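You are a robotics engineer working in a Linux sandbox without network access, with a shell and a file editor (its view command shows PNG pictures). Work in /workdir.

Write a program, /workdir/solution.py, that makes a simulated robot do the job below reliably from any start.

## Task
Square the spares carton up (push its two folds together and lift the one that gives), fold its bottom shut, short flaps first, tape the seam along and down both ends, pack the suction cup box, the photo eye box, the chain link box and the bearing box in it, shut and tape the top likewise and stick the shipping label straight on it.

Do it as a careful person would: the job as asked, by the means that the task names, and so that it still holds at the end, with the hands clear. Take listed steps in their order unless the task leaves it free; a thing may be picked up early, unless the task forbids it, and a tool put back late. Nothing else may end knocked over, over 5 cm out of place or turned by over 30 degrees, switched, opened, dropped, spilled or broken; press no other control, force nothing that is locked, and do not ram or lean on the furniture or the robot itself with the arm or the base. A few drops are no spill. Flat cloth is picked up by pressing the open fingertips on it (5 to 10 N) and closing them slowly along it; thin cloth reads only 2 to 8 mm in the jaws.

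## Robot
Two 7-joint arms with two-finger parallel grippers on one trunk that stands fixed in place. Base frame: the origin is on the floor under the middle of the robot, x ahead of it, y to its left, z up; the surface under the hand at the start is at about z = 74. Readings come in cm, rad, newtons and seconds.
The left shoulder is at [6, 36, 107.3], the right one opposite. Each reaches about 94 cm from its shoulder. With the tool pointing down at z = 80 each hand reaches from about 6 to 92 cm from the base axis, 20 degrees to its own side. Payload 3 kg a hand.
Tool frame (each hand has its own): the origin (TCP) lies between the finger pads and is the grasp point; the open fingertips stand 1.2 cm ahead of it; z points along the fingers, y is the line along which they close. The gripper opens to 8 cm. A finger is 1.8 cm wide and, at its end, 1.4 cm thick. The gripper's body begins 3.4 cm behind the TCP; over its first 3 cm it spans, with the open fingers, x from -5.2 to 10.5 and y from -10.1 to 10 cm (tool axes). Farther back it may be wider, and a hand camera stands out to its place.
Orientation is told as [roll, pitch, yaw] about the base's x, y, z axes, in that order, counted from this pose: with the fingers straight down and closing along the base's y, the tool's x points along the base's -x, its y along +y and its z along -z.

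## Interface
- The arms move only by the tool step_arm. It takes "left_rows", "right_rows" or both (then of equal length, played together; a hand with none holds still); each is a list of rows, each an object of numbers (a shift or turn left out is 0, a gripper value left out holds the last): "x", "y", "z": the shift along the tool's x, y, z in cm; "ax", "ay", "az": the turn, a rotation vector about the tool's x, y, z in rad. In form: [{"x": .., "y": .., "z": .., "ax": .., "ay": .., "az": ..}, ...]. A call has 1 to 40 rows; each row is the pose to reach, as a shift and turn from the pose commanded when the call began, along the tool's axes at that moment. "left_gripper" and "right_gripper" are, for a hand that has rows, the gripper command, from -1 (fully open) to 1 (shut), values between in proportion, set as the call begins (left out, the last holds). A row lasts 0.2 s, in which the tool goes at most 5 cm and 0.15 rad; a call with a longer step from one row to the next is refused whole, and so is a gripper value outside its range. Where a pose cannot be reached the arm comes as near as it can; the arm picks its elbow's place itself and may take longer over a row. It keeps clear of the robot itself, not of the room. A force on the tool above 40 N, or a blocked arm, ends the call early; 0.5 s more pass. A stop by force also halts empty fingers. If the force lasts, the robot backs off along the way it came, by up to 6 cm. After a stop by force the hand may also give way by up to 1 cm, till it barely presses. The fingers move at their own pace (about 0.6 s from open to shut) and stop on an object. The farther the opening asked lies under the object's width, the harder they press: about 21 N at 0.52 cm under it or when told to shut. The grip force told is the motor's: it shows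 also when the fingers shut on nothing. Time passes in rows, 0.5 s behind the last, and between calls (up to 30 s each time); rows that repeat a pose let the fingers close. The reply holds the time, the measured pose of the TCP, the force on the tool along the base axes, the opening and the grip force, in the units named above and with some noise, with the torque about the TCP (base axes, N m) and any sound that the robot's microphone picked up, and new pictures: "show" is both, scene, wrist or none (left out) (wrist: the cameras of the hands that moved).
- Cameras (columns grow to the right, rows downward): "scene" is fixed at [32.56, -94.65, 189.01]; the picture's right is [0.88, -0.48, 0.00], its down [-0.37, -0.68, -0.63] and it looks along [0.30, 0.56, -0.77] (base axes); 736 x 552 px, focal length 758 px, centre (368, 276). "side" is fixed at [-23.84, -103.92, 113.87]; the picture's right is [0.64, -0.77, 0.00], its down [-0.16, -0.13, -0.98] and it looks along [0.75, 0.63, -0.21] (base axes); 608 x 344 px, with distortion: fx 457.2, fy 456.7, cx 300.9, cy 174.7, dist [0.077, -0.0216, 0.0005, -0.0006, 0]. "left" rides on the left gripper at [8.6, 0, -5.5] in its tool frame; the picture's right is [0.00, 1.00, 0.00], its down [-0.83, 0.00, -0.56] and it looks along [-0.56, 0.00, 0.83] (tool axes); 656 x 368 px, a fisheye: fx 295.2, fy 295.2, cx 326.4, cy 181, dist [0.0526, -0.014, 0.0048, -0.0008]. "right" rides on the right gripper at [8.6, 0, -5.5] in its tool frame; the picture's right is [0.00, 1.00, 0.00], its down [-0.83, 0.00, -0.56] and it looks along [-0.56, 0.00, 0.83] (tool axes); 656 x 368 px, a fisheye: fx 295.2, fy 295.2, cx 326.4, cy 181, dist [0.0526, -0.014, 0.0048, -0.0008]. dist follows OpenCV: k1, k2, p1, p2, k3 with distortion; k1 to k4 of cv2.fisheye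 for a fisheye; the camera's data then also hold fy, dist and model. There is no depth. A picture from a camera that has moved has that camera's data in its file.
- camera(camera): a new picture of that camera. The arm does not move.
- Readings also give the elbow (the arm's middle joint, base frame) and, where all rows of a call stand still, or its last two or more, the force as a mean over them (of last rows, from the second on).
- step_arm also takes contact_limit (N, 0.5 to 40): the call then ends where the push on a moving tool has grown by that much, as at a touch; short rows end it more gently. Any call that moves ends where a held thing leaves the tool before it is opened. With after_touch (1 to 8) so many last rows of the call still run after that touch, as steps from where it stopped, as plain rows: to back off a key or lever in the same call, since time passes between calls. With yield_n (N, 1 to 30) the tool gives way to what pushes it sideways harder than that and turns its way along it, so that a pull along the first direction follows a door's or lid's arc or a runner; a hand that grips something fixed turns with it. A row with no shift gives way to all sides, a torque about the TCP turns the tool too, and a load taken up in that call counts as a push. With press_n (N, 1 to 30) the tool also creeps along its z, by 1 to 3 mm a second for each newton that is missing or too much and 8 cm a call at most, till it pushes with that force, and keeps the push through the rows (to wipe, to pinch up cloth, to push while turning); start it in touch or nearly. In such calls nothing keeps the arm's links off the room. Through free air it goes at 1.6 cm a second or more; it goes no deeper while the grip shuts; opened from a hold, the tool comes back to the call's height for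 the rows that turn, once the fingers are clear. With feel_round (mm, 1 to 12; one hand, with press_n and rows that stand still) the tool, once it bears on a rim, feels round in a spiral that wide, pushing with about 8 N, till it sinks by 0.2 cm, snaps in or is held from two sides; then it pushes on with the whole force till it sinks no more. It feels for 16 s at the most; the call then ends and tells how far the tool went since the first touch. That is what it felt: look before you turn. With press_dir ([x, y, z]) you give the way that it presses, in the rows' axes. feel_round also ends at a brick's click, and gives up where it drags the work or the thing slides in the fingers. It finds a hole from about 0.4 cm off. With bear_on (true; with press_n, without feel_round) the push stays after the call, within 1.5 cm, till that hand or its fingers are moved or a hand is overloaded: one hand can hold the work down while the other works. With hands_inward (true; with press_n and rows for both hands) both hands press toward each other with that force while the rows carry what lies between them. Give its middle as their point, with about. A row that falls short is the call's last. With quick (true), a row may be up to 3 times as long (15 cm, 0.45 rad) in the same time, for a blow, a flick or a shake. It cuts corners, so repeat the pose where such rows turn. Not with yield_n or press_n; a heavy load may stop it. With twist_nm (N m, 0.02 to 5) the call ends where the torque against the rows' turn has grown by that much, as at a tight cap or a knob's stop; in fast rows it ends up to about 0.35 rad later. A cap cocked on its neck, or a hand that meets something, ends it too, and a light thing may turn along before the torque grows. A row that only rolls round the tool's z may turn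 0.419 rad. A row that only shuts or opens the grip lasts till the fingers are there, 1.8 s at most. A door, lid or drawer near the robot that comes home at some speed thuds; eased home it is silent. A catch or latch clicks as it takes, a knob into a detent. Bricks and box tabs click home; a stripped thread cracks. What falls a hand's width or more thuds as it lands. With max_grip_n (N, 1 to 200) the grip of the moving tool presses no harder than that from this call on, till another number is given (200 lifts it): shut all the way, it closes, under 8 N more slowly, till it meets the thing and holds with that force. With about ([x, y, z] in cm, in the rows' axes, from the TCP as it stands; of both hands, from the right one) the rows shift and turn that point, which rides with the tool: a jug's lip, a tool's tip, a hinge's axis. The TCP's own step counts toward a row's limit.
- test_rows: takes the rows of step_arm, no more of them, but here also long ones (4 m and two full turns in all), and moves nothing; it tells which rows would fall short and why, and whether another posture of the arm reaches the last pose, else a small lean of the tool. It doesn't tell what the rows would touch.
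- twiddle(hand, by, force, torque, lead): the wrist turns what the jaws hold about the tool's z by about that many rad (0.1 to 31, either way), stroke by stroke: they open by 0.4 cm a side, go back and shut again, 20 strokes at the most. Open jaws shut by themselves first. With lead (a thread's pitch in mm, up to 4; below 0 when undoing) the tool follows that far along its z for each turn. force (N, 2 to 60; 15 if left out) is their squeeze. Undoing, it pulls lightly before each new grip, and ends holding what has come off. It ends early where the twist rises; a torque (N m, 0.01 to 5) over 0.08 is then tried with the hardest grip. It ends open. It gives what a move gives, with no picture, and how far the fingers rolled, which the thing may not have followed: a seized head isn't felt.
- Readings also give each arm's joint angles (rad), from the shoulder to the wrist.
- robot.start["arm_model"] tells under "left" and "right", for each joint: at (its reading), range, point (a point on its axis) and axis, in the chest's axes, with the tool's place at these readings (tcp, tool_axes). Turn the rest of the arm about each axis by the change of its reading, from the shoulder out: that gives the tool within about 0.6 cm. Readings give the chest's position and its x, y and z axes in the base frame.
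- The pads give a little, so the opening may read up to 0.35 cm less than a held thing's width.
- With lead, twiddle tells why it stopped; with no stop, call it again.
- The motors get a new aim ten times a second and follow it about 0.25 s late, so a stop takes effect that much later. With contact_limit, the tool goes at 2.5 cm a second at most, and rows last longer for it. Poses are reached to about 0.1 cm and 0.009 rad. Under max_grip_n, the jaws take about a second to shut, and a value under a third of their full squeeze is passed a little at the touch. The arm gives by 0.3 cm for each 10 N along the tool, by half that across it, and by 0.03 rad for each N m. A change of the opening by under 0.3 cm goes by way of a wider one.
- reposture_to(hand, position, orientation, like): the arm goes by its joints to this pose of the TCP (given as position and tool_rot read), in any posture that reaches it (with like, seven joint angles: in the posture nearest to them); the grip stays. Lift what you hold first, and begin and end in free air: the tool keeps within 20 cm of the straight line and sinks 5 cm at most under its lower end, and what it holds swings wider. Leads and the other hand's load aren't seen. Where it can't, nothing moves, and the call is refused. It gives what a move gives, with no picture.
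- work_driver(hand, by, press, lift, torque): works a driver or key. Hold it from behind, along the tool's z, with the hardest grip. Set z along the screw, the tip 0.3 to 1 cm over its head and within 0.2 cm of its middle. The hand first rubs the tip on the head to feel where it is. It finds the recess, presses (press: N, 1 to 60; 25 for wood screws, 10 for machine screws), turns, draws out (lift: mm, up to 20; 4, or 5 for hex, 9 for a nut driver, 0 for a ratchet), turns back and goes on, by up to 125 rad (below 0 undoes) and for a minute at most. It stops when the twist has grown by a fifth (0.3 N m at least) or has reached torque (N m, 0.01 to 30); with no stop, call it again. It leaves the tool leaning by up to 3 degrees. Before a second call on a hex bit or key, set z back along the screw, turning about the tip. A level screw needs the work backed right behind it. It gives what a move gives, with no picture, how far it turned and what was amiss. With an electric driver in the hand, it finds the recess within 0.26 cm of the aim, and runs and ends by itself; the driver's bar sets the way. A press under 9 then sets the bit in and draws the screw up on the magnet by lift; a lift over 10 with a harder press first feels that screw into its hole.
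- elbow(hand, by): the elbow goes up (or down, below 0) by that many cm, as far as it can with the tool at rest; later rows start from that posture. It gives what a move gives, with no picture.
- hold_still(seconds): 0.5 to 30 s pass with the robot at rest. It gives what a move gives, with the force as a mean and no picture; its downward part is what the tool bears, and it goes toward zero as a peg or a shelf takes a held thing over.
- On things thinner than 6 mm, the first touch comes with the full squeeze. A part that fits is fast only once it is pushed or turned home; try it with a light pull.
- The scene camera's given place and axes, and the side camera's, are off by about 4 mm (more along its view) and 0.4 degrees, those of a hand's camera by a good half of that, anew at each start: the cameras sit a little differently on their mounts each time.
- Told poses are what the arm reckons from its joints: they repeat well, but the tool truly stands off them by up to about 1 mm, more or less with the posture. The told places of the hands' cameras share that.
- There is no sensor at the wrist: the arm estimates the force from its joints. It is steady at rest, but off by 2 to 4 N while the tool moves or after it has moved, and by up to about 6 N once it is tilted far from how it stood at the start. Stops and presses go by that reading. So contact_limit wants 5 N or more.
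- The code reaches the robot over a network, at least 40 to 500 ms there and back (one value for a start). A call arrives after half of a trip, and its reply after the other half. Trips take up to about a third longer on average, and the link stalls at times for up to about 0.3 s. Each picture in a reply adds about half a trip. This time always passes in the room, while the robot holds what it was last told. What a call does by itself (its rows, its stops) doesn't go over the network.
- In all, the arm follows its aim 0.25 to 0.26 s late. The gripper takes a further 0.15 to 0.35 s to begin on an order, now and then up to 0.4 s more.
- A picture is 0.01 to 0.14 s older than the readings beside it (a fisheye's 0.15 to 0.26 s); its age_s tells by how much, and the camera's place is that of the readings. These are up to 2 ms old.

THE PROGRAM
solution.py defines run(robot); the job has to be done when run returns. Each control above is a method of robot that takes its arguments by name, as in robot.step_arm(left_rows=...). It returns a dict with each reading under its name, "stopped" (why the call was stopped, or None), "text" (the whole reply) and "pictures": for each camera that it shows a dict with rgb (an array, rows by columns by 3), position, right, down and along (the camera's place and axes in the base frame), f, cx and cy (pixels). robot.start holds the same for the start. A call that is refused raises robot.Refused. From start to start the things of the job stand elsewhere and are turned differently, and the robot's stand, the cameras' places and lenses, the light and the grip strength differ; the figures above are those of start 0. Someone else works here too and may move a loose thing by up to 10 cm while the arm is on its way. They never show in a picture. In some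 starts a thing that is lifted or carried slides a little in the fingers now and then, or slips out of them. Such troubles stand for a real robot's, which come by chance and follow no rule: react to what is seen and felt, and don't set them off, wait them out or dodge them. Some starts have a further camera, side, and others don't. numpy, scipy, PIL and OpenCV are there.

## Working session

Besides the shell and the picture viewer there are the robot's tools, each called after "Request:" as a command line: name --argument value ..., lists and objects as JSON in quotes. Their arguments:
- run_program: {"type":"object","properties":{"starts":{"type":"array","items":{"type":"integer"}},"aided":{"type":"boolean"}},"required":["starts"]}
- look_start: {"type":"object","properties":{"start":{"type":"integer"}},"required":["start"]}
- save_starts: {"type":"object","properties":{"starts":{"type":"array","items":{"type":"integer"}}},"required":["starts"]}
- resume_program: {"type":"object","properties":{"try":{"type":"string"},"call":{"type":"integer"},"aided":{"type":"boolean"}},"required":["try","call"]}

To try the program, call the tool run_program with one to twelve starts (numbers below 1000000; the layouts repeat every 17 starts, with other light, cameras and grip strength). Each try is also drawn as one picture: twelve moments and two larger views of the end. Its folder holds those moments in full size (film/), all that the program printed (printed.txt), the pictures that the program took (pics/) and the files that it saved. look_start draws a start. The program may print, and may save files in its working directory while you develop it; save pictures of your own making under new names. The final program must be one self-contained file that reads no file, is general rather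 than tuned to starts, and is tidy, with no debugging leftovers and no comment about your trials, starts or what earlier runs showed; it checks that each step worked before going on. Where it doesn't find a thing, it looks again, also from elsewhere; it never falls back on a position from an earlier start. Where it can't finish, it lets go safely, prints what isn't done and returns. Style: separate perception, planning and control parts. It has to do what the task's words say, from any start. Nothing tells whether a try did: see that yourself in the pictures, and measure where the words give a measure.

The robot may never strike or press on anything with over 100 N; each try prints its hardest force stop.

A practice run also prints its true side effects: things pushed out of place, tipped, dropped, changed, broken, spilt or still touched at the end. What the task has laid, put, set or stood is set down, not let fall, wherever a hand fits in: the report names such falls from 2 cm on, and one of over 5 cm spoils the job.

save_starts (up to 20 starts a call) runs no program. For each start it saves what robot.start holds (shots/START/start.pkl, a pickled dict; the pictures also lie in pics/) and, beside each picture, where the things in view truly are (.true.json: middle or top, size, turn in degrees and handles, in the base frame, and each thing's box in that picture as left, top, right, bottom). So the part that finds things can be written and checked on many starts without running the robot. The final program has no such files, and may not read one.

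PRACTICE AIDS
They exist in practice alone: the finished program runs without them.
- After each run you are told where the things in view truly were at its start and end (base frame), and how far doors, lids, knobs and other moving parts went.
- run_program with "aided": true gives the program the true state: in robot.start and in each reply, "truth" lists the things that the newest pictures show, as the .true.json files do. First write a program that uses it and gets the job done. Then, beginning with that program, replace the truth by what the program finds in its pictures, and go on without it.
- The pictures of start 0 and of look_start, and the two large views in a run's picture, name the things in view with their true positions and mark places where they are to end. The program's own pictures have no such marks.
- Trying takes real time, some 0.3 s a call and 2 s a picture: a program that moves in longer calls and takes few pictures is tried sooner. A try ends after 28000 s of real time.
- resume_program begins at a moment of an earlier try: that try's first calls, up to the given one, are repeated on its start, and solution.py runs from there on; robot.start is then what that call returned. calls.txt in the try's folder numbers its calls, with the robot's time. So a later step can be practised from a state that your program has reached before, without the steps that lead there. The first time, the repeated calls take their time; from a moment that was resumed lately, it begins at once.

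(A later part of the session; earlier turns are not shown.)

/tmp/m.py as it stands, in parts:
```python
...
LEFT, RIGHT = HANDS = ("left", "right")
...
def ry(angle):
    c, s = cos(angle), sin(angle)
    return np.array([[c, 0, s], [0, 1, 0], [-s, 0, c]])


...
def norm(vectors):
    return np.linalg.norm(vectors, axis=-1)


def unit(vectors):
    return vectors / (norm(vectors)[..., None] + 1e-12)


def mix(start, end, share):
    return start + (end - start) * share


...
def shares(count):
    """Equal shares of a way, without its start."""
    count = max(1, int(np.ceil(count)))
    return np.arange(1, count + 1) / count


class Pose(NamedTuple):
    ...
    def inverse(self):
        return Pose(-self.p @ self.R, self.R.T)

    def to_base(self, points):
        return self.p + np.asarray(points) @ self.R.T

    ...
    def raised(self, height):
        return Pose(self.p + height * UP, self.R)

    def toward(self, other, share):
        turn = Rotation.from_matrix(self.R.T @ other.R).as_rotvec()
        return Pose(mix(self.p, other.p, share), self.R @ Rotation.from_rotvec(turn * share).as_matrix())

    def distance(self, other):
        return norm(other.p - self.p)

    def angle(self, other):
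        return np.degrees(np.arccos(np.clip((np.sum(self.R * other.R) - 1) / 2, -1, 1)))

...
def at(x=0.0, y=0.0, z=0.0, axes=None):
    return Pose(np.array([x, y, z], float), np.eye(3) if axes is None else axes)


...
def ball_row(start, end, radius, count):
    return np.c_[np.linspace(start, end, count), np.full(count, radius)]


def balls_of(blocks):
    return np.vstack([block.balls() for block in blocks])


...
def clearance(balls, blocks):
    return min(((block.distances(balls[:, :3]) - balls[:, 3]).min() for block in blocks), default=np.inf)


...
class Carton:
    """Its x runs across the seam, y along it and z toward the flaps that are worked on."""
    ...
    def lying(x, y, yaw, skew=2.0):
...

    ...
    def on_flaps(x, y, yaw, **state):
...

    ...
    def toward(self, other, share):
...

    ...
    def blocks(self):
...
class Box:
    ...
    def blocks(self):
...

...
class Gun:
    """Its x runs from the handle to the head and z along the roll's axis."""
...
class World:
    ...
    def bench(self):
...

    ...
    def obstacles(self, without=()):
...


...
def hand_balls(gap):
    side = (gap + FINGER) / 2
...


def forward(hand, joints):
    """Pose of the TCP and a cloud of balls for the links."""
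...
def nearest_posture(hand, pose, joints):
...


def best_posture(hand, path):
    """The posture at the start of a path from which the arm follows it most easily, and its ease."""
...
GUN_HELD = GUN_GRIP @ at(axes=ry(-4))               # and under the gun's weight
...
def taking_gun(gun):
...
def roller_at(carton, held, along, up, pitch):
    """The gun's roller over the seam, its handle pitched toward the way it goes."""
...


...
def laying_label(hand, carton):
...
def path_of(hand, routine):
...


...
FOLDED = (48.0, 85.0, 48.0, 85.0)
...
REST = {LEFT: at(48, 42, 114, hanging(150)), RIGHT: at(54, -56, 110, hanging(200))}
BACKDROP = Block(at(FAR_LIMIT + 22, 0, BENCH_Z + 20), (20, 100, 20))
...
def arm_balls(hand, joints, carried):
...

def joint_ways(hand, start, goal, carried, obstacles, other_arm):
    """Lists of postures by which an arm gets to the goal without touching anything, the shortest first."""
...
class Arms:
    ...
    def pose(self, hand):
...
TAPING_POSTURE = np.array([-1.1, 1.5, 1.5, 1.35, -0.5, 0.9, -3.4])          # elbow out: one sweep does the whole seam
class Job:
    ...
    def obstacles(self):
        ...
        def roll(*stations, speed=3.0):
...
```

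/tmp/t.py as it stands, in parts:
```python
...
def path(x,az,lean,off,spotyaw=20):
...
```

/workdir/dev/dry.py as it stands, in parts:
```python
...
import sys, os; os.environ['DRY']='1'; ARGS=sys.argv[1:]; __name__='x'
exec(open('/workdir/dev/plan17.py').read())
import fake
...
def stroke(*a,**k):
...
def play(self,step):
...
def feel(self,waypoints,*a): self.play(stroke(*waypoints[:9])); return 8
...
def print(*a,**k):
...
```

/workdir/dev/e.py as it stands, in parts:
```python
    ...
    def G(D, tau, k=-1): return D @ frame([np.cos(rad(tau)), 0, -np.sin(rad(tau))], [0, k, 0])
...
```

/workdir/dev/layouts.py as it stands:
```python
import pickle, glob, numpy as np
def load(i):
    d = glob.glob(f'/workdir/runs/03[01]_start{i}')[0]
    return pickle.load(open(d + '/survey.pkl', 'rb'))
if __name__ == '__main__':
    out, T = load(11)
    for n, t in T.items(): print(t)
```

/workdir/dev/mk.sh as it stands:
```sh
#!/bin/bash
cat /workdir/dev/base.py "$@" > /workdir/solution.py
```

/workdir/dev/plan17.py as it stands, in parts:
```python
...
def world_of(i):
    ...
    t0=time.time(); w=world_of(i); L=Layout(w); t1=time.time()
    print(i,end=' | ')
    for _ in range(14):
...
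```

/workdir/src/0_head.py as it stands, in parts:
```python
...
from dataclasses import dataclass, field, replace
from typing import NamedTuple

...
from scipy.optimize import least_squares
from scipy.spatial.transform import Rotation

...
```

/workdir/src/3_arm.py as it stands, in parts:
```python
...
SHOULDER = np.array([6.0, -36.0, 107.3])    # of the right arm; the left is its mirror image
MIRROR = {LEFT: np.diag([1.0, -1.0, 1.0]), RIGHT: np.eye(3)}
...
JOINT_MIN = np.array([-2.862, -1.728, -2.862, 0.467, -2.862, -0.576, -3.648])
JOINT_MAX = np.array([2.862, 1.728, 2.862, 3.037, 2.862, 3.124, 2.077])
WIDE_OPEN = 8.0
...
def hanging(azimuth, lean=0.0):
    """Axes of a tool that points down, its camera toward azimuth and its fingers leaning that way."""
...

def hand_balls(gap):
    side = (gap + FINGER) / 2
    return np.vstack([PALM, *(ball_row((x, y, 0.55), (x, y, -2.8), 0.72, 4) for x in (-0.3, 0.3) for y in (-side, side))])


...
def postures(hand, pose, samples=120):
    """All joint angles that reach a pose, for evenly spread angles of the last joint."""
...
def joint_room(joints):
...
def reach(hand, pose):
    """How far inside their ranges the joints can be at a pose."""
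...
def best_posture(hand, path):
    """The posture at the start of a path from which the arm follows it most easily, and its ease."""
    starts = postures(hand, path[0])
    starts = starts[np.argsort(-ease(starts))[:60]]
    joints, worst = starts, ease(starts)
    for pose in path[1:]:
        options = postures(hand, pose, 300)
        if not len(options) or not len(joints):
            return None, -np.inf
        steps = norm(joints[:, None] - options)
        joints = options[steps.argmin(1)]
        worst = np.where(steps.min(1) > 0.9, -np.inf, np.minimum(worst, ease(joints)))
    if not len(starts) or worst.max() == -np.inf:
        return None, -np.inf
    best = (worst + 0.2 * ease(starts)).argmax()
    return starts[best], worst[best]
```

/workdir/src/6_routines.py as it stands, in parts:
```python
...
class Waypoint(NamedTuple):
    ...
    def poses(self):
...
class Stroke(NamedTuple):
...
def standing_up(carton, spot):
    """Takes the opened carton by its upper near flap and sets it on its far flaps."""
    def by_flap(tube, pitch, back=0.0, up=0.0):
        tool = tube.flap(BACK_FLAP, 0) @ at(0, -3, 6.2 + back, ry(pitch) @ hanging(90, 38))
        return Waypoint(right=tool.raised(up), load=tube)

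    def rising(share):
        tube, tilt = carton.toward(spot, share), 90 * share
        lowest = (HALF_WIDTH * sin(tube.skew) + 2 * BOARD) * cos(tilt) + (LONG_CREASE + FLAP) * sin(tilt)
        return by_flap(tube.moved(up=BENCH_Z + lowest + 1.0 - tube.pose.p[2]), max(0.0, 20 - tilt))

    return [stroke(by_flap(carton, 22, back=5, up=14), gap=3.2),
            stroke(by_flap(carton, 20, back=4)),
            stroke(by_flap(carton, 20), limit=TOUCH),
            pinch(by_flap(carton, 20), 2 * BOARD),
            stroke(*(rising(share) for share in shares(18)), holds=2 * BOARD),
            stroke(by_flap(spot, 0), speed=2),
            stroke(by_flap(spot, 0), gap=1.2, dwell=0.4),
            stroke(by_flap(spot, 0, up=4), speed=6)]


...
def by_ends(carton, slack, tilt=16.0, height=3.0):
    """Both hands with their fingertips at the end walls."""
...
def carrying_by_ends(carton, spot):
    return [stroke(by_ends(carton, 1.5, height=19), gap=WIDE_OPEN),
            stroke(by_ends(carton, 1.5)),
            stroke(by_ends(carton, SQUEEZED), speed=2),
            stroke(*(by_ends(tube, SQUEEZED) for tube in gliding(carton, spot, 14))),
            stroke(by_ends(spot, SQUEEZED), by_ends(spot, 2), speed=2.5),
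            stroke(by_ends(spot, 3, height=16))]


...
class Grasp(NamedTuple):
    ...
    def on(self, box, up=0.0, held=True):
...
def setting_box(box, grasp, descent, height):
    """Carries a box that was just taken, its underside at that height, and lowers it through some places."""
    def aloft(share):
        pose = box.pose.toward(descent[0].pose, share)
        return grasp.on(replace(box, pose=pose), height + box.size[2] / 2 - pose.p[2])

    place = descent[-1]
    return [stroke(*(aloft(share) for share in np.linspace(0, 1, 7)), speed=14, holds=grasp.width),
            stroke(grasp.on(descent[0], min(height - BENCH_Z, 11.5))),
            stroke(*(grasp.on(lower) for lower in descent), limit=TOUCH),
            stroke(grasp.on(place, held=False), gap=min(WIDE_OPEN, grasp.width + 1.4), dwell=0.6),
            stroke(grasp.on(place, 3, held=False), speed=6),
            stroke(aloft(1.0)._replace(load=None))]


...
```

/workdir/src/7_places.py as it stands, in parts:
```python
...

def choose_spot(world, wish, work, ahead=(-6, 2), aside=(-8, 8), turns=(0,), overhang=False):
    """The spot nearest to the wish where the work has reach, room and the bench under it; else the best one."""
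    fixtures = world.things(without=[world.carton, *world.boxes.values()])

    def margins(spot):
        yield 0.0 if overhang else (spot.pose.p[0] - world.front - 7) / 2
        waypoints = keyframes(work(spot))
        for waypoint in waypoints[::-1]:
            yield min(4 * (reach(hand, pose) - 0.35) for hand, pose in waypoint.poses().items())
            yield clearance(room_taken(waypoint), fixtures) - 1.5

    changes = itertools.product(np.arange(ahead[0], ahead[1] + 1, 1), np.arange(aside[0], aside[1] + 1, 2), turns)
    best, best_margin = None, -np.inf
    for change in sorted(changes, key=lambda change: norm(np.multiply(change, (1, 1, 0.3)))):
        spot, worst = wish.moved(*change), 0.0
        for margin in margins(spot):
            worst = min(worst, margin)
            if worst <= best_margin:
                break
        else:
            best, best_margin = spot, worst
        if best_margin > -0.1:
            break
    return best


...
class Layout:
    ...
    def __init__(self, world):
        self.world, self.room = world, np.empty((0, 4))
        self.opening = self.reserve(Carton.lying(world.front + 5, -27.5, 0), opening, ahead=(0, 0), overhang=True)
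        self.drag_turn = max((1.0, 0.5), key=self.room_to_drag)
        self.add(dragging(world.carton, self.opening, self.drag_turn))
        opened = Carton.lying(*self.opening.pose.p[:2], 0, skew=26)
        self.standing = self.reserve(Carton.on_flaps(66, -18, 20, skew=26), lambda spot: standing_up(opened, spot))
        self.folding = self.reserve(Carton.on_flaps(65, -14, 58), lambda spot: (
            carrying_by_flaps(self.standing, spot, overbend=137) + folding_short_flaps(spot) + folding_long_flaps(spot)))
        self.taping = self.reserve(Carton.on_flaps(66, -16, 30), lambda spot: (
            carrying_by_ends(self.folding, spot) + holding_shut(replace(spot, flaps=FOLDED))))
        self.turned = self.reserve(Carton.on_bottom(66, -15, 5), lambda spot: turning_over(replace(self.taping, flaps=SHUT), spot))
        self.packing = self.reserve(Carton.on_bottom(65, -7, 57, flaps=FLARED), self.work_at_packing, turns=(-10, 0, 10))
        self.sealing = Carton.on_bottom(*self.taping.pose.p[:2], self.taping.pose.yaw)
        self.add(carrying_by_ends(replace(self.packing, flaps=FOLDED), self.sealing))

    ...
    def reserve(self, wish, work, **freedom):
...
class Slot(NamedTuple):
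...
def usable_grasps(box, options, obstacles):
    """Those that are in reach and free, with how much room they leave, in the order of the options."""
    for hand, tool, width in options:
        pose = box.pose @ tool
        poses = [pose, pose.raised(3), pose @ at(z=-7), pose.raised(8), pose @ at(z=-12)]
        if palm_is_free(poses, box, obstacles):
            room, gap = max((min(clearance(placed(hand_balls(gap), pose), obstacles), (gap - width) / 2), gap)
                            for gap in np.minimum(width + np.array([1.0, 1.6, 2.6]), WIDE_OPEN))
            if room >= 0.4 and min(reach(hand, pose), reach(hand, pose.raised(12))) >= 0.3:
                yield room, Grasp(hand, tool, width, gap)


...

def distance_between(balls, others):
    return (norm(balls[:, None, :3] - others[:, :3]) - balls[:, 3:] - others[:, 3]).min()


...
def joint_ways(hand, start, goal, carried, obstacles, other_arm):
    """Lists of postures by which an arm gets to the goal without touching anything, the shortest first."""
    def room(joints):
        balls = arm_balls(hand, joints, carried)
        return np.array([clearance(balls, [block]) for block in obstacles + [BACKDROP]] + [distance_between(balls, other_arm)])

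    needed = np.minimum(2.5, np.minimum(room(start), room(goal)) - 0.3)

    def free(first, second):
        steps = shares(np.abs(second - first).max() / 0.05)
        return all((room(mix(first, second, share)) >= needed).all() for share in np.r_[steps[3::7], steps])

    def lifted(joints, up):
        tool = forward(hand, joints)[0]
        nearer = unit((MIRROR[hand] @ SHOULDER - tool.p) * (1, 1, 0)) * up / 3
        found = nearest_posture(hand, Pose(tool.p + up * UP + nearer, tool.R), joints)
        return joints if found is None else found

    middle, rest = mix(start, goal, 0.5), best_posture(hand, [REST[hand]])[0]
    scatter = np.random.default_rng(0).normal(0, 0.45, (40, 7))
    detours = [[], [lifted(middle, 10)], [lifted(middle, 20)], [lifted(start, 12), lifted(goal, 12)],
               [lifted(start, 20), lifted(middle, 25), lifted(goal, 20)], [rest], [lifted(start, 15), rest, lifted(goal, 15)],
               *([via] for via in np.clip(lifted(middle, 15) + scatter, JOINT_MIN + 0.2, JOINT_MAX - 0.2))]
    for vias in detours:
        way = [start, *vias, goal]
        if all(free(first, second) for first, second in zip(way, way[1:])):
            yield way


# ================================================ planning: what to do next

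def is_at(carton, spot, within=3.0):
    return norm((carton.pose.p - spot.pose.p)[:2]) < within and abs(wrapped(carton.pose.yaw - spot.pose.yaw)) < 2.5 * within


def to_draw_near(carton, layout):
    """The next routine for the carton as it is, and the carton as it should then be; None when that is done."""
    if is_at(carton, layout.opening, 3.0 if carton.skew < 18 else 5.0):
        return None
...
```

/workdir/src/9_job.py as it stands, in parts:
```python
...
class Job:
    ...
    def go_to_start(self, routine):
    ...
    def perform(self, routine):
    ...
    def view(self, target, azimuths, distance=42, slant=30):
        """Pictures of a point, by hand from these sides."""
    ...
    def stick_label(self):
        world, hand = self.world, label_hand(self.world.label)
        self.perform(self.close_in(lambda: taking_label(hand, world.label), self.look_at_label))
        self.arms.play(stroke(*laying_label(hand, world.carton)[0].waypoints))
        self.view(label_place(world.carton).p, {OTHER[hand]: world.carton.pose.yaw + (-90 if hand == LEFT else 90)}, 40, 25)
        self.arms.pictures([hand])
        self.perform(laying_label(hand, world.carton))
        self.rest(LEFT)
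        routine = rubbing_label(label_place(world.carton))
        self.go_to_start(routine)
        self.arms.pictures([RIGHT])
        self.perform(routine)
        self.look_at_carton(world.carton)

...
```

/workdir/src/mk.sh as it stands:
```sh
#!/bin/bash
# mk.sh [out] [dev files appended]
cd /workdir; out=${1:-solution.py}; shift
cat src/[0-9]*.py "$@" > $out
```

```bash
cd /workdir; grep -n "^def " dev/exp2.py dev/exp1.py; sed -n 1,30p dev/exp2.py; ls runs/014_start11
```

```text
dev/exp2.py:2:def square(b, robot):
dev/exp2.py:48:def pinch(c, C, th, fl, back=0, rr=6.2):
dev/exp2.py:54:def sweep(b, fn, n, **kw):
dev/exp2.py:57:def mix(a, b, t): return a + (b - a) * t
dev/exp2.py:59:def stand(b, r):
dev/exp1.py:2:def square(b, robot):
dev/exp1.py:35:def pinch(c, C, th, fl, back=0, rr=6.2):
dev/exp1.py:41:def sweep(b, fn, n, **kw):
dev/exp1.py:44:def mix(a, b, t): return a + (b - a) * t
dev/exp1.py:46:def stand(b, r):

def square(b, robot):
    t = thing(robot.start, 'spares carton')
    c = np.array(t['centre'][:2] + [74.]); Y = Rz(rad(t['yaw'] + 90))
    P = lambda *v: c + Y @ v
    b.go(right=(P(0, -7.5, 4), Y @ Rz(rad(90)) @ DOWN))
    r = b.hold('right', 10, press_n=12); h = b.cmd['right'][0][2] - 74
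    c = np.array([63, -20, 74.]); Y = np.eye(3); RR = Rz(rad(90)) @ DOWN
    r = b.go(right=(P(0, -7.5, h), RR), v=.7, w=.04, press_n=12)
    r = b.go(right=(P(0, -7.5, 12), RR), show='wrist'); print(state(r))
    t = thing(r, 'spares carton')
    c = np.array(t['centre'][:2] + [74.]); Y = Rz(rad(t['yaw'] + 90))
    RL = lambda t: Y @ Rz(rad(-90)) @ Ry(rad(-t)) @ DOWN
    RR = Y @ RR
    cor = np.array([-.9, 0, 1.2])
    L = lambda y, z, t=0: (P(0, y, z) - RL(t) @ cor, RL(t)); R = lambda y, z: (P(0, y, z) - RR @ cor, RR)
    b.go(left=L(12, 10), right=R(-27, 10), left_gripper=.3, right_gripper=.3)
    b.go(left=L(11.5, .3, 6), right=R(-26.6, .25), v=1.5)
    pd = [float(v) for v in RR.T @ Y @ [0, 1, 0]]
    r = b.hold('right', 8, press_n=10, press_dir=pd)
    r = b.hold('right', 5, press_n=26, press_dir=pd); p1 = b.pose('right')[0]
    r = b.go(right=(b.cmd['right'][0] + [0, 0, 2.5], RR), v=.2, press_n=26, press_dir=pd)
    r = b.go(right=(b.cmd['right'][0] + [0, 0, 3.5], RR), v=.25, press_n=10, press_dir=pd); print(F(r), b.pose('right')[0] - p1)
    y0 = (Y.T @ (b.pose('right')[0] + RR @ cor - c))[1] + 15 * np.cos(rad(26))
    short = lambda r: ' '.join(w for w in state(r).split() if w[0] in 'Ct-7' or w[:2] in ('kw', 'kb'))
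    def at(a):
        t = (a - 26) / 56; a = rad(a)
        return dict(right=R(y0 - 15 * np.cos(a) - min(1, 5 * t) * .3, 15 * np.sin(a) - .35 - 1.8 * t), left=L(11.5, .3 + 1.5 * t, 6 + 22 * min(1, 1.2 * t)))
    def move(a0, a1):
        r = sweep(b, lambda t: at(mix(a0, a1, t)), 16, show='scene'); print(a1, F(r), short(r))
calls.txt
film
film.png
pics
printed.txt
solution.py
```

```bash
cd /workdir; sed -n 58,74p dev/exp2.py
```

```text
def stand(b, r):
    t = thing(r, 'spares carton'); w = thing(r, 'spares carton back wall'); th = rad(180 - w['now'])
    Y = Rz(rad(t['yaw'] + 90)); c = (np.array(t['centre']) + w['centre']) / 2
    C0 = np.column_stack([[0, -1, 0], [0, 0, 1], [-1, 0, 0]]); C = Y @ C0
    r = b.go(**pinch(c + [0, 0, 12], C, th, 0, 8), left_gripper=.33, right_gripper=.33)
    r = b.go(**pinch(c, C, th, 0, 5), v=2)
    r = b.go(**pinch(c, C, th, 0, 0), v=1, show='scene'); print(F(r), state(r), r['left_joint angles'], r['right_joint angles'])
    r = b.hold('both', 4, left_gripper=1, right_gripper=1); print(F(r), r['left_finger_gap'], r['right_finger_gap'])
    c1 = np.array([c[0], c[1], 90.]); fl = rad(15)
    r = sweep(b, lambda t: pinch(mix(c, c1, t), C, th, fl * t), 10)
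    r = sweep(b, lambda t: pinch(c1, C, mix(th, rad(90), t), fl), 12, show='scene'); print(F(r), state(r), r['left_moment'], r['right_moment'])
    c2 = np.array([65, -17, 90.])
    r = sweep(b, lambda t: pinch(mix(c1, c2, t), Ry(rad(90) * t) @ C0, rad(90), fl), 16, show='scene'); print(F(r), state(r))
    C = Ry(rad(90)) @ C0; c3 = np.array([65, -17, 87.2])
    r = b.go(**pinch(c3, C, rad(90), fl), v=.7); print(F(r), r['left_joint angles'], r['right_joint angles'])
    return c3, C
```

```bash
cd /workdir; sed -n '/^def run/,$p' runs/014_start11/solution.py | head -40
```

```text
def run(robot):
    b = Bot(robot)
    if 'left_position' not in robot.start: b.last = robot.hold_still(seconds=.5)
    b.cmd = {h: b.pose(h) for h in ('left', 'right')}
    r = b.go(left=(b.cmd['left'][0] + [0, 8, 25], DOWN), right=(b.cmd['right'][0] + [0, -2, 20], DOWN), show='scene'); print(state(r))
    w = thing(r, 'spares carton back wall'); cw = np.array(w['centre']); Y = Rz(rad(thing(r, 'spares carton')['yaw'] + 90))
    G = Rz(rad(35)) @ frame([1, 0, 0], [0, 1, 0]); g = np.array([-11.3, -6, 0])
    at = lambda c, C, back=0, tilt=0: (c + C @ (g + [-back, 0, 0]), C @ Ry(rad(tilt)) @ G)
    r = b.go(right=at(cw + [0, 0, 12], Y, 5, 25), right_gripper=0.2); print(Q(r, 'right'))
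    r = b.go(right=at(cw, Y, 4, 22), v=2); print(Q(r, 'right'))
    r = b.go(right=at(cw, Y, 0, 22), v=1, show='scene'); print(Q(r, 'right'), state(r))
    r = b.hold('right', 4, right_gripper=1, show='scene'); print(r['right_finger_gap'], F(r), r['right_moment'], state(r))
    p0 = b.cmd['right'][0]
    def f(t):
        return dict(right=(mix(p0, np.array([62, -30, 102.]), t), Ry(rad(mix(22, 90, t))) @ G))
    r = sweep(b, f, 16, show='scene'); print(Q(r, 'right'), F(r), r['right_moment'], state(r))
    r = b.go(right=(np.array([62, -30, 74 + 12.6 + 11.3]), b.cmd['right'][1]), v=.7, show='scene'); print(F(r), state(r))
    r = b.hold('right', 3, right_gripper=0)
    r = b.go(right=(b.cmd['right'][0] + [0, 0, 8], b.cmd['right'][1]), show='both'); print(F(r), state(r))
```

```bash
cd /workdir; python3 - <<'E'
def sub(f,a,b):
    s=open(f).read(); assert s.count(a)==1,(f,a,s.count(a)); open(f,'w').write(s.replace(a,b))
sub('src/6_routines.py',"at(0, -3, 6.2 + back, ry(pitch) @ hanging(90, 38))","at(0, -6, 6.2 + back, ry(pitch) @ hanging(90, 35))")
sub('src/6_routines.py',"by_flap(carton, 22, back=5, up=14)","by_flap(carton, 38, back=3, up=14)")
sub('src/3_arm.py','''    for pose in path[1:]:
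        options = postures(hand, pose, 300)
        if not len(options) or not len(joints):
            return None, -np.inf
        steps = norm(joints[:, None] - options)
        joints = options[steps.argmin(1)]
''','''    for pose in (start.toward(end, share) for start, end in zip(path, path[1:])
                 for share in shares(max(start.distance(end) / 8, start.angle(end) / 12))):
        options = postures(hand, pose, 300)
        if not len(options) or not len(joints):
            return None, -np.inf
        steps = norm(joints[:, None] - options)
        joints = options[(steps ** 2 + np.maximum(0.45 - joint_room(options), 0) ** 2).argmin(1)]
''')
sub('src/7_places.py','''        self.opening = self.reserve(Carton.lying(world.front + 5, -27.5, 0), opening, ahead=(0, 0), overhang=True)
''','''        self.opening = self.reserve(Carton.lying(64, -27.5, 0), opening, ahead=(-5, 2), on_bench=4)
''')
sub('src/7_places.py',"turns=(0,), overhang=False):","turns=(0,), on_bench=7):")
sub('src/7_places.py',"yield 0.0 if overhang else (spot.pose.p[0] - world.front - 7) / 2","yield (spot.pose.p[0] - world.front - on_bench) / 2")
sub('dev/plan17.py',"print(i,end=' | ')","print(i,*[f(getattr(L,k)) for k in 'opening standing folding taping turned packing'.split()],end=' | ')")
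E
cat > dev/sub.py <<'E'
def sub(f,a,b):
    f='/workdir/'+f; s=open(f).read(); assert s.count(a)==1,(f,a,s.count(a)); open(f,'w').write(s.replace(a,b))
def between(f,a,b,new):
    f='/workdir/'+f; s=open(f).read(); i=s.index(a); j=s.index(b,i) if b else len(s); open(f,'w').write(s[:i]+new+s[j:])
E
(python3 dev/dry.py 11 0 2>&1 | grep -v '^  File\|^    [a-z_^~]\|Traceback' | cut -c1-300) & python3 dev/plan17.py | cut -c1-330; wait
```

```text
== start 11
    !! setting_box:854 m0.69(lq7) err0.0 dq0.04 apart31.6 links-0.1
    !! setting_box:855 m0.74(lq2) err0.0 dq0.00 apart38.4 links-0.1
    !! roll:1689 m0.07(rq7) err0.0 dq0.03 apart31.7 links11.9
    !! feel:54 m0.06(rq7) err0.0 dq0.01 apart29.8 links11.9
    !! roll:1689 m0.08(rq7) err0.0 dq0.01 apart29.8 links11.9
    !! roll:1689 m0.12(rq7) err0.0 dq0.10 apart9.7 links11.9
DONE clock 1152 calls 719 pics 95 real 26 cpu 26
== start 0
    !! setting_box:854 m0.69(lq7) err0.0 dq0.04 apart31.6 links-0.1
    !! setting_box:855 m0.74(lq2) err0.0 dq0.00 apart38.4 links-0.1
    !! roll:1689 m0.07(rq7) err0.0 dq0.03 apart31.7 links11.9
    !! feel:54 m0.06(rq7) err0.0 dq0.01 apart29.8 links11.9
    !! roll:1689 m0.08(rq7) err0.0 dq0.01 apart29.8 links11.9
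    !! roll:1689 m0.12(rq7) err0.0 dq0.10 apart9.7 links11.9
    !! stick_label:1721 m0.01(rq7) err41.7 dq0.61 apart23.9 links17.0
    !! laying_label:806 m0.01(rq7) err44.1 dq0.09 apart25.0 links31.0
    !! laying_label:807 m0.01(rq7) err42.5 dq0.12 apart23.7 links28.3
    !! laying_label:808 m0.01(rq7) err41.1 dq0.01 apart21.7 links22.4
    !! laying_label:809 m0.01(rq7) err36.8 dq0.00 apart21.8 links22.7
    !! laying_label:810 m0.01(rq7) err37.3 dq0.25 apart21.7 links18.2
    !! laying_label:811 m0.01(rq7) err39.5 dq0.20 apart24.0 links22.0
DONE clock 1132 calls 703 pics 93 real 28 cpu 54
0 (64,-28,-0) (66,-18,20) (65,-14,58) (66,-16,30) (66,-15,5) (65,-7,57) | be l (83,18,-81) > (79,31,-90); ch l (63,9,4) > (68,31,-0); su r (76,-4,-122) > (64,10,-90); su l (64,10,-90) > (58,31,-90); t2.3
1 (61,-28,-0) (66,-18,20) (65,-14,58) (66,-16,30) (66,-15,5) (65,-7,57) | su l (62,9,61) > (84,31,0); t0.5
2 (64,-28,-0) (66,-18,20) (65,-14,58) (66,-16,30) (66,-15,5) (65,-7,57) | ph l (69,6,-162) > (84,31,-180); be l (83,5,-12) > (73,31,-0); su l (62,-4,-5) > (64,31,0); ch l (79,-4,-15) > (79,24,0); t1.9
3 (64,-28,-0) (66,-18,20) (65,-14,58) (66,-16,30) (66,-15,5) (62,-7,57) | ph l (62,15,-163) > (84,30,180); be l (69,-1,-164) > (73,28,-180); su l (60,-4,-122) > (64,30,-180); ch l (70,-11,-137) > (79,20,-180); t2.6
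4 (64,-28,-0) (66,-18,20) (65,-14,58) (66,-16,30) (66,-15,5) (65,-7,57) | ch l (67,15,35) > (79,30,0); be l (78,1,12) > (70,28,0); su l (62,-3,52) > (61,30,0); ph l (77,-10,-20) > (82,22,-0); t2.5
5 (64,-28,-0) (66,-18,20) (65,-14,58) (66,-16,30) (66,-15,5) (65,-7,57) | ch l (75,4,11) > (79,31,-0); su l (65,4,-78) > (58,31,-90); t1.4
6 (64,-28,-0) (66,-18,20) (65,-14,58) (66,-16,30) (66,-15,5) (65,-7,57) | ph l (66,-2,112) > (84,24,-180); be l (64,-13,-52) > (74,22,-90); ch r (75,-16,-135) > (78,10,-180); ch l (78,10,-180) > (64,24,-180); su SLIDE r (94,-25,33) > (89,-25,33) 48/146; su r (89,-25,33) > (79,10,-0); t4.0
7 (64,-28,-0) (66,-18,20) (65,-14,58) (66,-16,30) (66,-15,5) (65,-7,57) | ch l (73,-17,-27) > (79,24,0); ph SLIDE l (80,4,-114) > (76,4,-114) 20/67; su SLIDE r (76,-7,-112) > (70,-7,-112) 0/143; su l (70,-7,-112) > (68,24,180); STUCK ['be'] be SLIDE r (88,-20,85) > (83,-29,85) 25/162; be r (83,-29,85) > (68,10,90); be l (68,10,9
8 (64,-28,-0) (66,-18,20) (65,-14,58) (66,-16,30) (66,-15,5) (65,-7,57) | ph l (59,2,-64) > (84,31,-0); be l (74,-3,-14) > (73,31,-0); ch l (73,-11,48) > (66,31,90); su l (64,-15,179) > (82,24,-180); t1.9
9 (64,-26,-0) (66,-18,20) (65,-14,58) (66,-16,30) (66,-15,5) (65,-7,57) | be l (78,23,38) > (79,31,0); ch l (71,8,150) > (61,31,-180); t1.4
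10 (64,-28,-0) (66,-18,20) (65,-14,58) (66,-16,30) (66,-15,5) (65,-7,57) | su l (71,-3,-108) > (84,31,-180); be l (58,-9,-30) > (74,31,0); ch SLIDE r (91,-12,51) > (84,-8,51) 48/-25; ch r (84,-8,51) > (78,10,-0); ch l (78,10,-0) > (64,31,-0); t2.7
11 (64,-28,-0) (66,-18,20) (65,-14,58) (66,-16,30) (66,-15,5) (65,-7,57) | su l (63,10,8) > (83,31,-0); ph l (76,9,68) > (74,31,90); be SLIDE r (90,-11,54) > (85,-11,54) 35/-163; be r (85,-11,54) > (78,10,90); be l (78,10,90) > (66,31,90); t1.9
12 (64,-28,-0) (66,-18,20) (66,-14,58) (66,-16,30) (66,-15,5) (66,-7,57) | ph r (79,3,-105) > (78,5,-90); ph l (78,5,-90) > (84,31,180); su l (66,-3,-90) > (72,31,-0); t1.2
13 (64,-28,-0) (66,-18,20) (65,-14,58) (66,-16,30) (66,-15,5) (65,-7,57) | ch l (65,3,175) > (79,30,180); be l (65,-7,134) > (70,28,90); su l (75,-8,171) > (61,30,180); t1.8
14 (60,-28,-0) (66,-18,20) (63,-16,58) (65,-16,30) (63,-15,5) (62,-13,47) | su l (72,7,14) > (84,30,0); ph l (67,-4,-66) > (72,30,-0); be r (68,-14,-126) > (76,10,-180); t1.1
15 (64,-28,-0) (66,-18,20) (65,-14,58) (66,-16,30) (66,-15,5) (65,-7,57) | ph l (77,-3,131) > (84,24,180); su l (62,-14,-87) > (72,24,-0); be r (77,-17,97) > (80,10,90); be l (80,10,90) > (62,22,90); ch SLIDE r (90,-26,-20) > (90,-31,-20) 25/-173; ch r (90,-31,-20) > (80,10,-0); ch l (80,10,-0) > (78,16,-0); t3.4
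16 (64,-28,-0) (66,-18,20) (66,-14,58) (66,-16,30) (66,-15,5) (66,-7,57) | su l (64,6,101) > (67,31,90); ch SLIDE l (86,22,9) > (81,22,9) 25/170; ch l (81,22,9) > (79,25,0); t1.4
```

```bash
cd /workdir; python3 - <<'E'
import sys; sys.path.insert(0,'dev'); from sub import *
between('src/9_job.py',"        self.arms.play(stroke(*laying_label(hand","        self.view(label_place",'''        self.arms.loads[hand] = ball_row((0, 0, 3), (0, 0, 7), 5.0, 2)
        self.go_to_start(laying_label(hand, world.carton))
''')
sub('src/9_job.py','''        self.perform(laying_label(hand, world.carton))
''','''        self.perform(laying_label(hand, world.carton))
        self.arms.loads[hand] = None
''')
E
(python3 dev/dry.py 0 1 2 3 4 5 6 7 8 2>&1 | grep -v '^  File\|^    [a-z_^~]\|Traceback\|roll.*rq7\|feel.*rq7\|links-0.1' | cut -c1-300 > /tmp/a.txt) & python3 dev/dry.py 9 10 12 13 14 15 16 2>&1 | grep -v '^  File\|^    [a-z_^~]\|Traceback\|roll.*rq7\|feel.*rq7\|links-0.1' | cut -c1-300 >/tmp/b.txt; wait; cat /tmp/a.txt /tmp/b.txt
```

```text
== start 0
DONE clock 1130 calls 704 pics 93 real 25 cpu 25
== start 1
    ?? ease left -inf take C(65.0,-7.0,57) k90 f0,0,-76,0 -1.0 0.5 0.4 0.4 0.5 0.4 0.8 0.9 0.9 0.8 0.7 0.7 0.8 0.9
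9/0 3/0 0/0 2/0 18/0 17/34 9/17 1/0 12/0 6/0 0/0 3/0 16/0
                                                                                                                         ^^^^^^^^^^^^^^^^^
SystemError

clock 633 calls 398 pics 58 real 17 cpu 43
== start 2
    ?? ease left -inf take C(65.0,-7.0,57) k90 f0,0,-76,0 0.6 0.7 0.6 0.6 0.6 0.7 0.3 0.9 0.9 0.8 0.7 0.7 0.8 0.9
9/0 3/0 0/0 2/0 18/0 24/98 12/49 1/0 12/0 6/0 0/0 3/0 16/0
                                                                                                                         ^^^^^^^^^^^^^^^^^
SystemError

clock 715 calls 463 pics 64 real 16 cpu 58
== start 3
    ?? ease left -inf take C(62.0,-7.0,57) k90 f0,0,-76,0 0.5 0.6 0.6 0.6 0.6 0.6 0.5 0.9 0.9 0.9 0.8 0.8 0.9 0.9
9/0 3/0 0/0 2/0 18/0 23/98 12/49 1/0 12/0 6/0 0/0 3/0 16/0
                                                                                                                         ^^^^^^^^^^^^^^^^^
SystemError

clock 699 calls 455 pics 64 real 22 cpu 80
== start 4
    !! setting_box:852 m0.03(lq4) err0.6 dq0.13 apart30.5 links16.3
    !! setting_box:854 m0.74(lq2) err0.0 dq0.04 apart31.6 links0.2
    !! setting_box:855 m0.74(lq2) err0.0 dq0.00 apart38.4 links0.2
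DONE clock 1099 calls 690 pics 93 real 27 cpu 107
== start 5
    !! setting_box:854 m0.74(lq7) err0.0 dq0.04 apart31.6 links0.2
    !! setting_box:855 m0.74(lq2) err0.0 dq0.00 apart38.4 links0.2
DONE clock 1059 calls 653 pics 89 real 23 cpu 130
== start 6
DONE clock 1171 calls 737 pics 97 real 29 cpu 158
== start 7
    ?? ease left -inf take C(65.0,-7.0,57) k90 f0,0,-76,0 0.6 0.7 0.6 0.6 0.6 0.7 0.3 0.9 0.9 0.8 0.7 0.7 0.8 0.9
9/0 3/0 0/0 2/0 18/0 24/98 12/49 1/0 12/0 6/0 0/0 3/0 16/0
                                                                                                                         ^^^^^^^^^^^^^^^^^
SystemError

clock 786 calls 509 pics 70 real 23 cpu 180
== start 8
DONE clock 1123 calls 700 pics 93 real 25 cpu 206
== start 9
  [353] TROUBLE there is no free way for the arms < tape:1653 use_gun:1668 go:72 go:1425 [ 48.  42. 114.] [ 70. -51.  99.]
    !! setting_box:854 m0.72(lq7) err0.0 dq0.04 apart31.6 links0.1
    !! setting_box:855 m0.75(lq2) err0.0 dq0.00 apart38.4 links0.1
    ?? ease left -inf take C(65.0,-7.0,57) k90 f0,0,-76,0 -1.0 0.4 0.4 0.4 0.4 0.3 0.9 0.8 0.8 0.8 0.8 0.8 0.8 0.8
9/0 3/0 0/0 2/0 18/0 29/38 15/19 1/0 12/0 4/0 0/0 3/0 14/0
                                                                                                                         ^^^^^^^^^^^^^^^^^
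SystemError

clock 592 calls 401 pics 61 real 19 cpu 20
== start 10
DONE clock 1138 calls 713 pics 95 real 26 cpu 45
== start 12
    ?? ease right -inf close_in C(66.0,-14.0,58) k90 f48,85,48,85 -1.0 0.6 0.7 0.7 0.8 1.0 1.1 1.1 1.1 1.1 0.9
16/0 2/0 1/0 2/9 2/9 2/9 1/2 1/0 2/0 13/0
                                                                                                                         ^^^^^^^^^^^^^^^^^
SystemError

clock 355 calls 241 pics 35 real 13 cpu 58
== start 13
    !! setting_box:852 m0.03(lq4) err0.6 dq0.13 apart30.5 links16.3
    !! setting_box:854 m0.74(lq2) err0.0 dq0.04 apart31.6 links0.2
    !! setting_box:855 m0.74(lq2) err0.0 dq0.00 apart38.4 links0.2
DONE clock 1088 calls 674 pics 91 real 24 cpu 81
== start 14
    !! setting_box:854 m0.69(lq2) err0.0 dq0.04 apart26.3 links0.2
    !! setting_box:855 m0.69(lq2) err0.0 dq0.00 apart34.1 links0.2
DONE clock 1106 calls 683 pics 91 real 39 cpu 120
== start 15
    ?? ease left -inf take C(65.0,-7.0,57) k90 f0,0,-76,0 0.4 0.6 0.5 0.5 0.6 0.6 0.0 0.9 0.9 0.8 0.7 0.7 0.8 0.9
9/0 3/0 0/0 2/0 18/0 19/98 10/49 1/0 12/0 6/0 0/0 3/0 16/0
                                                                                                                         ^^^^^^^^^^^^^^^^^
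SystemError

clock 802 calls 528 pics 70 real 27 cpu 147
== start 16
    ?? ease right -inf close_in C(66.0,-14.0,58) k90 f48,85,48,85 -1.0 0.6 0.7 0.7 0.8 1.0 1.1 1.1 1.1 1.1 0.9
16/0 2/0 1/0 2/9 2/9 2/9 1/2 1/0 2/0 13/0
                                                                                                                         ^^^^^^^^^^^^^^^^^
SystemError

clock 340 calls 229 pics 35 real 14 cpu 161
```

```bash
cd /workdir; cat > /tmp/t.py <<'E'
__name__='x'
exec(open('/workdir/dev/plan17.py').read())
np.set_printoptions(precision=2,suppress=True,linewidth=150)
for i in range(17):
  for c in (Carton.on_flaps(66,-16,30,flaps=FOLDED),):
    w=world_of(i); home=w.gun; w.gun=None; w.carton=c; w.boxes={}
    p=path_of(RIGHT,taking_gun(home)); q,e=best_posture(RIGHT,p)
    for x in p: q=nearest_posture(RIGHT,x,q)
    ready=roller_at(c,GUN_HELD,-18,4,-45).right; g=nearest_posture(RIGHT,ready,TAPING_POSTURE)
    carried=np.vstack([hand_balls(2.3),balls_of(Gun(GUN_HELD.inverse()).blocks())]); other=arm_balls(LEFT,best_posture(LEFT,[REST[LEFT]])[0],hand_balls(8))
    way=next(joint_ways(RIGHT,q,g,carried,w.obstacles(),other),None)
    B=[arm_balls(RIGHT,mix(q,g,s),carried) for s in shares(30)]
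    print(i,f(home),round(e,2),q,way and len(way),*[round(min(clearance(b,o) for b in B),1) for o in ([w.bench()],c.blocks(),[BACKDROP])])
print(g, ready.p)
for s in shares(10): T=forward(RIGHT,mix(q,g,s))[0]; G=T@GUN_HELD.inverse(); print(T.p,G.to_base(Gun.ROLLER),G.R[2])
E
python3 /tmp/t.py
```

```text
0 (81,-66,33) 0.58 [-0.66  0.59 -0.05  1.53  0.89  0.98 -1.77] 5 7.5 -0.1 -0.1
1 (77,-52,21) 0.56 [-0.59  0.17  0.14  2.19  1.12  0.53 -1.75] 5 11.3 -0.2 0.2
2 (77,-66,15) 0.58 [-0.65  0.31  0.02  1.99  1.05  0.63 -1.71] 5 9.2 -0.2 0.1
3 (86,-63,26) 0.58 [-0.59  0.58 -0.    1.58  0.91  0.81 -1.64] 5 8.4 -0.2 -2.4
4 (80,-68,30) 0.58 [-0.7   0.58 -0.01  1.56  0.88  0.94 -1.75] 5 8.1 -0.2 -0.0
5 (86,-53,32) 0.58 [-0.44  0.48 -0.04  1.73  0.97  0.78 -1.69] 5 8.0 -0.2 -2.0
6 (74,-70,16) 0.58 [-0.68  0.34 -0.06  1.94  1.04  0.73 -1.77] 5 7.7 -0.2 0.2
7 (75,-76,10) 0.57 [-0.81  0.4   0.05  1.87  0.98  0.66 -1.68] 5 9.6 -0.2 0.2
8 (75,-71,10) 0.57 [-0.5   0.32 -0.21  1.99  1.13  0.65 -1.73] 5 5.6 -0.2 -0.0
9 (86,-53,-12) 0.51 [ 0.53  0.38 -0.66  2.1   1.35  0.1  -1.12] None -4.4 -2.5 -4.0
10 (79,-65,8) 0.57 [-0.57  0.27  0.03  2.06  1.13  0.47 -1.64] 5 9.5 -0.2 -0.0
11 (86,-56,4) 0.57 [-0.36  0.33  0.06  2.01  1.1   0.25 -1.39] 5 10.0 -0.2 -3.8
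12 (86,-57,34) 0.57 [-0.58  0.59  0.04  1.56  0.86  0.86 -1.68] 5 9.0 -0.2 -2.7
13 (80,-65,10) 0.58 [-0.56  0.31  0.    2.01  1.1   0.51 -1.64] 5 9.1 -0.2 -0.1
14 (84,-64,7) 0.58 [-0.38  0.37 -0.11  1.93  1.13  0.47 -1.54] 5 7.0 -0.2 -1.5
15 (75,-76,10) 0.57 [-0.81  0.4   0.05  1.87  0.98  0.66 -1.68] 5 9.6 -0.2 0.2
16 (84,-58,34) 0.57 [-0.6   0.55  0.04  1.62  0.88  0.87 -1.71] 5 9.0 -0.2 -0.8
[-1.08  1.42  1.57  1.27 -0.47  1.   -3.38] [ 83.73 -46.71 108.54]
[ 73.84 -62.69  94.72] [ 89.98 -48.32  94.32] [-0.03 -0.07  1.  ]
[ 75.38 -57.14  91.73] [ 86.89 -38.85  91.46] [-0.04 -0.14  0.99]
[ 76.63 -51.96  90.04] [ 82.88 -31.27  90.17] [-0.03 -0.25  0.97]
[ 77.77 -47.4   89.71] [ 78.69 -25.81  90.05] [-0.04 -0.38  0.92]
[ 78.9  -43.74  90.67] [ 75.   -22.48  90.63] [-0.08 -0.53  0.84]
[ 80.07 -41.23  92.81] [ 72.29 -21.11  91.52] [-0.16 -0.67  0.73]
[ 81.27 -40.11  95.94] [ 70.91 -21.46  92.49] [-0.28 -0.77  0.57]
[ 82.4  -40.58  99.81] [ 71.   -23.34  93.47] [-0.43 -0.82  0.39]
[ 83.29 -42.76 104.12] [ 72.46 -26.69  94.54] [-0.57 -0.8   0.19]
[ 83.73 -46.71 108.54] [ 75.   -31.59  95.81] [-0.71 -0.71  0.  ]
```

```bash
cd /workdir; python3 - <<'E'
import sys; sys.path.insert(0,'dev'); from sub import *
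between('src/7_places.py',"    needed = np.minimum(2.5","# ================================================ planning: what to do next",'''    def lifted(joints, up):
        tool = forward(hand, joints)[0]
        found = nearest_posture(hand, drawn_in(hand, tool.raised(up), up / 3), joints)
        return joints if found is None else found

    @cache
    def free(first, second):
        steps = shares(np.abs(stops[second] - stops[first]).max() / 0.05)
        return all((room(mix(stops[first], stops[second], share)) >= needed).all() for share in np.r_[steps[3::7], steps])

    needed, middle = np.minimum(2.5, np.minimum(room(start), room(goal)) - 0.3), mix(start, goal, 0.5)
    vias = [lifted(joints, up) for joints in (start, middle, goal) for up in (10, 20)] + [best_posture(hand, [REST[hand]])[0]]
    vias += list(np.clip(np.random.default_rng(0).normal(lifted(middle, 15), 0.4, (60, 7)), JOINT_MIN + 0.3, JOINT_MAX - 0.3))
    stops = np.array([goal, start] + [via for via in vias if (room(via) >= needed).all()])
    lengths = norm(stops[:, None] - stops) + 0.1
    while (toward_goal := dijkstra(lengths, indices=0, return_predecessors=True)[1])[1] >= 0:
        way = [1]
        while way[-1]:
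            way.append(toward_goal[way[-1]])
        blocked = next((leg for leg in zip(way, way[1:]) if not free(*sorted(leg))), None)
        if blocked is None:
            yield stops[way]
        lengths[blocked or tuple(way[:2])] = np.inf


''')
sub('src/7_places.py','''def distance_between(balls, others):''','''def distance_between(balls, others):''')
sub('src/0_head.py',"from typing import","from functools import cache\nfrom typing import")
sub('src/0_head.py',"from scipy.spatial","from scipy.sparse.csgraph import dijkstra\nfrom scipy.spatial")
sub('src/3_arm.py','''def hand_balls(gap):''','''def drawn_in(hand, pose, by):
    """The pose brought level toward the hand's shoulder."""
    return Pose(pose.p + by * unit((MIRROR[hand] @ SHOULDER - pose.p) * (1, 1, 0)), pose.R)


def hand_balls(gap):''')
sub('src/6_routines.py',"stroke(by_ends(carton, 1.5, height=19), gap=WIDE_OPEN)","stroke(by_ends(carton, 1.5, 6, 17), gap=WIDE_OPEN)")
sub('src/6_routines.py','''        pose = box.pose.toward(descent[0].pose, share)
''','''        pose = drawn_in(grasp.hand, box.pose, nearer).toward(descent[0].pose, share)
''')
sub('src/6_routines.py','''    place = descent[-1]
    return [stroke(*(aloft(share) for share in np.linspace(0, 1, 7)), speed=14, holds=grasp.width),
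            stroke(grasp.on(descent[0], min(height - BENCH_Z, 11.5))),''','''    place, lift = descent[-1], height - BENCH_Z
    nearer = np.clip(box.pose.p[0] - 66, 0, max(0, 1.5 * (lift - 10)))
    return [stroke(grasp.on(box, min(lift, 9)), *(aloft(share) for share in np.linspace(0, 1, 7)), speed=14, holds=grasp.width),
            stroke(grasp.on(descent[0], min(lift, 11.5))),''')
sub('src/7_places.py',"min(reach(hand, pose), reach(hand, pose.raised(12))) >= 0.3","min(reach(hand, pose), reach(hand, pose.raised(11)), reach(hand, poses[-1])) >= 0.3")
E
cat > dev/dryall.sh <<'E'
cd /workdir; F='^  File\|^    [a-z_^~]\|Traceback\|roll.*rq7\|feel.*rq7\|setting_box.*links-\?0.[012]\|\^\^\|^$'
(python3 dev/dry.py 0 1 2 3 4 5 6 7 8 2>&1 | grep -v "$F" | cut -c1-300 > /tmp/a.txt) & python3 dev/dry.py 9 10 11 12 13 14 15 16 2>&1 | grep -v "$F" | cut -c1-300 >/tmp/b.txt; wait; cat /tmp/a.txt /tmp/b.txt | tr '\n' '~' | sed 's/~DONE clock \([0-9]*\)[^~]*/ ok \1/g' | tr '~' '\n'
E
bash dev/dryall.sh
```

```text
Still running in the background as job /tmp/bash_jobs.1000/d105afcb3c54 (pid 6655).
```

```bash
ps aux | grep dry.py | head; cat /tmp/a.txt /tmp/b.txt; which py-spy
```

```text
agent     6794  0.0  0.0   4320  2664 ?        S    14:15   0:00 grep dry.pywhich: no py-spy in (/usr/local/sbin:/usr/local/bin:/usr/sbin:/usr/bin:/sbin:/bin)
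```

```bash
kill -- -$(cat /tmp/bash_jobs.1000/d105afcb3c54/pid); cd /workdir; python3 - <<'E'
import sys; sys.path.insert(0,'dev'); from sub import *
sub('src/7_places.py',"dijkstra(lengths, indices=0","dijkstra(lengths.T, indices=0")
E
timeout 560 bash dev/dryall.sh
```

```text
== start 0
    !! setting_box:862 m0.64(lq7) err0.0 dq0.04 apart31.6 links-0.3
    !! setting_box:863 m0.71(lq7) err0.0 dq0.00 apart38.4 links-0.3 ok 1124
== start 1 ok 1058
== start 2 ok 1111
== start 3
    !! setting_box:862 m0.76(lq7) err0.0 dq0.04 apart31.1 links0.3
    !! setting_box:863 m0.82(lq2) err0.0 dq0.00 apart37.9 links0.3
    !! folding_long_flaps:719 m0.12(rq6) err0.0 dq0.17 apart5.5 links7.2
    !! folding_long_flaps:720 m0.13(rq6) err0.0 dq0.07 apart13.9 links7.2 ok 1092
== start 4 ok 1093
== start 5 ok 1054
== start 6 ok 1160
== start 7 ok 1182
== start 8 ok 1113
== start 9 ok 1073
== start 10 ok 1135
== start 11 ok 1137
== start 12
    ?? ease left -0.02 close_in C(66.0,-16.0,30) k90 f90,90,90,90 0.4 0.3 0.4 0.1 0.1 0.1 0.1 0.3
    !! taking_label:799 m0.12(lq5) err0.0 dq0.14 apart40.2 links12.7
    !! pinch:493 m0.12(lq5) err0.0 dq0.01 apart40.2 links12.9
    !! taking_label:801 m0.12(lq5) err0.0 dq0.03 apart39.3 links13.4
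    !! taking_label:802 m0.14(lq5) err0.0 dq0.03 apart36.1 links17.4 ok 1073
== start 13 ok 1081
== start 14 ok 1099
== start 15 ok 1195
== start 16 ok 1060
```

```bash
cd /workdir
src/mk.sh solution.py dev/truth.py dev/aid.py dev/log.py; wc -l solution.py
```

```text
1882 solution.py
```

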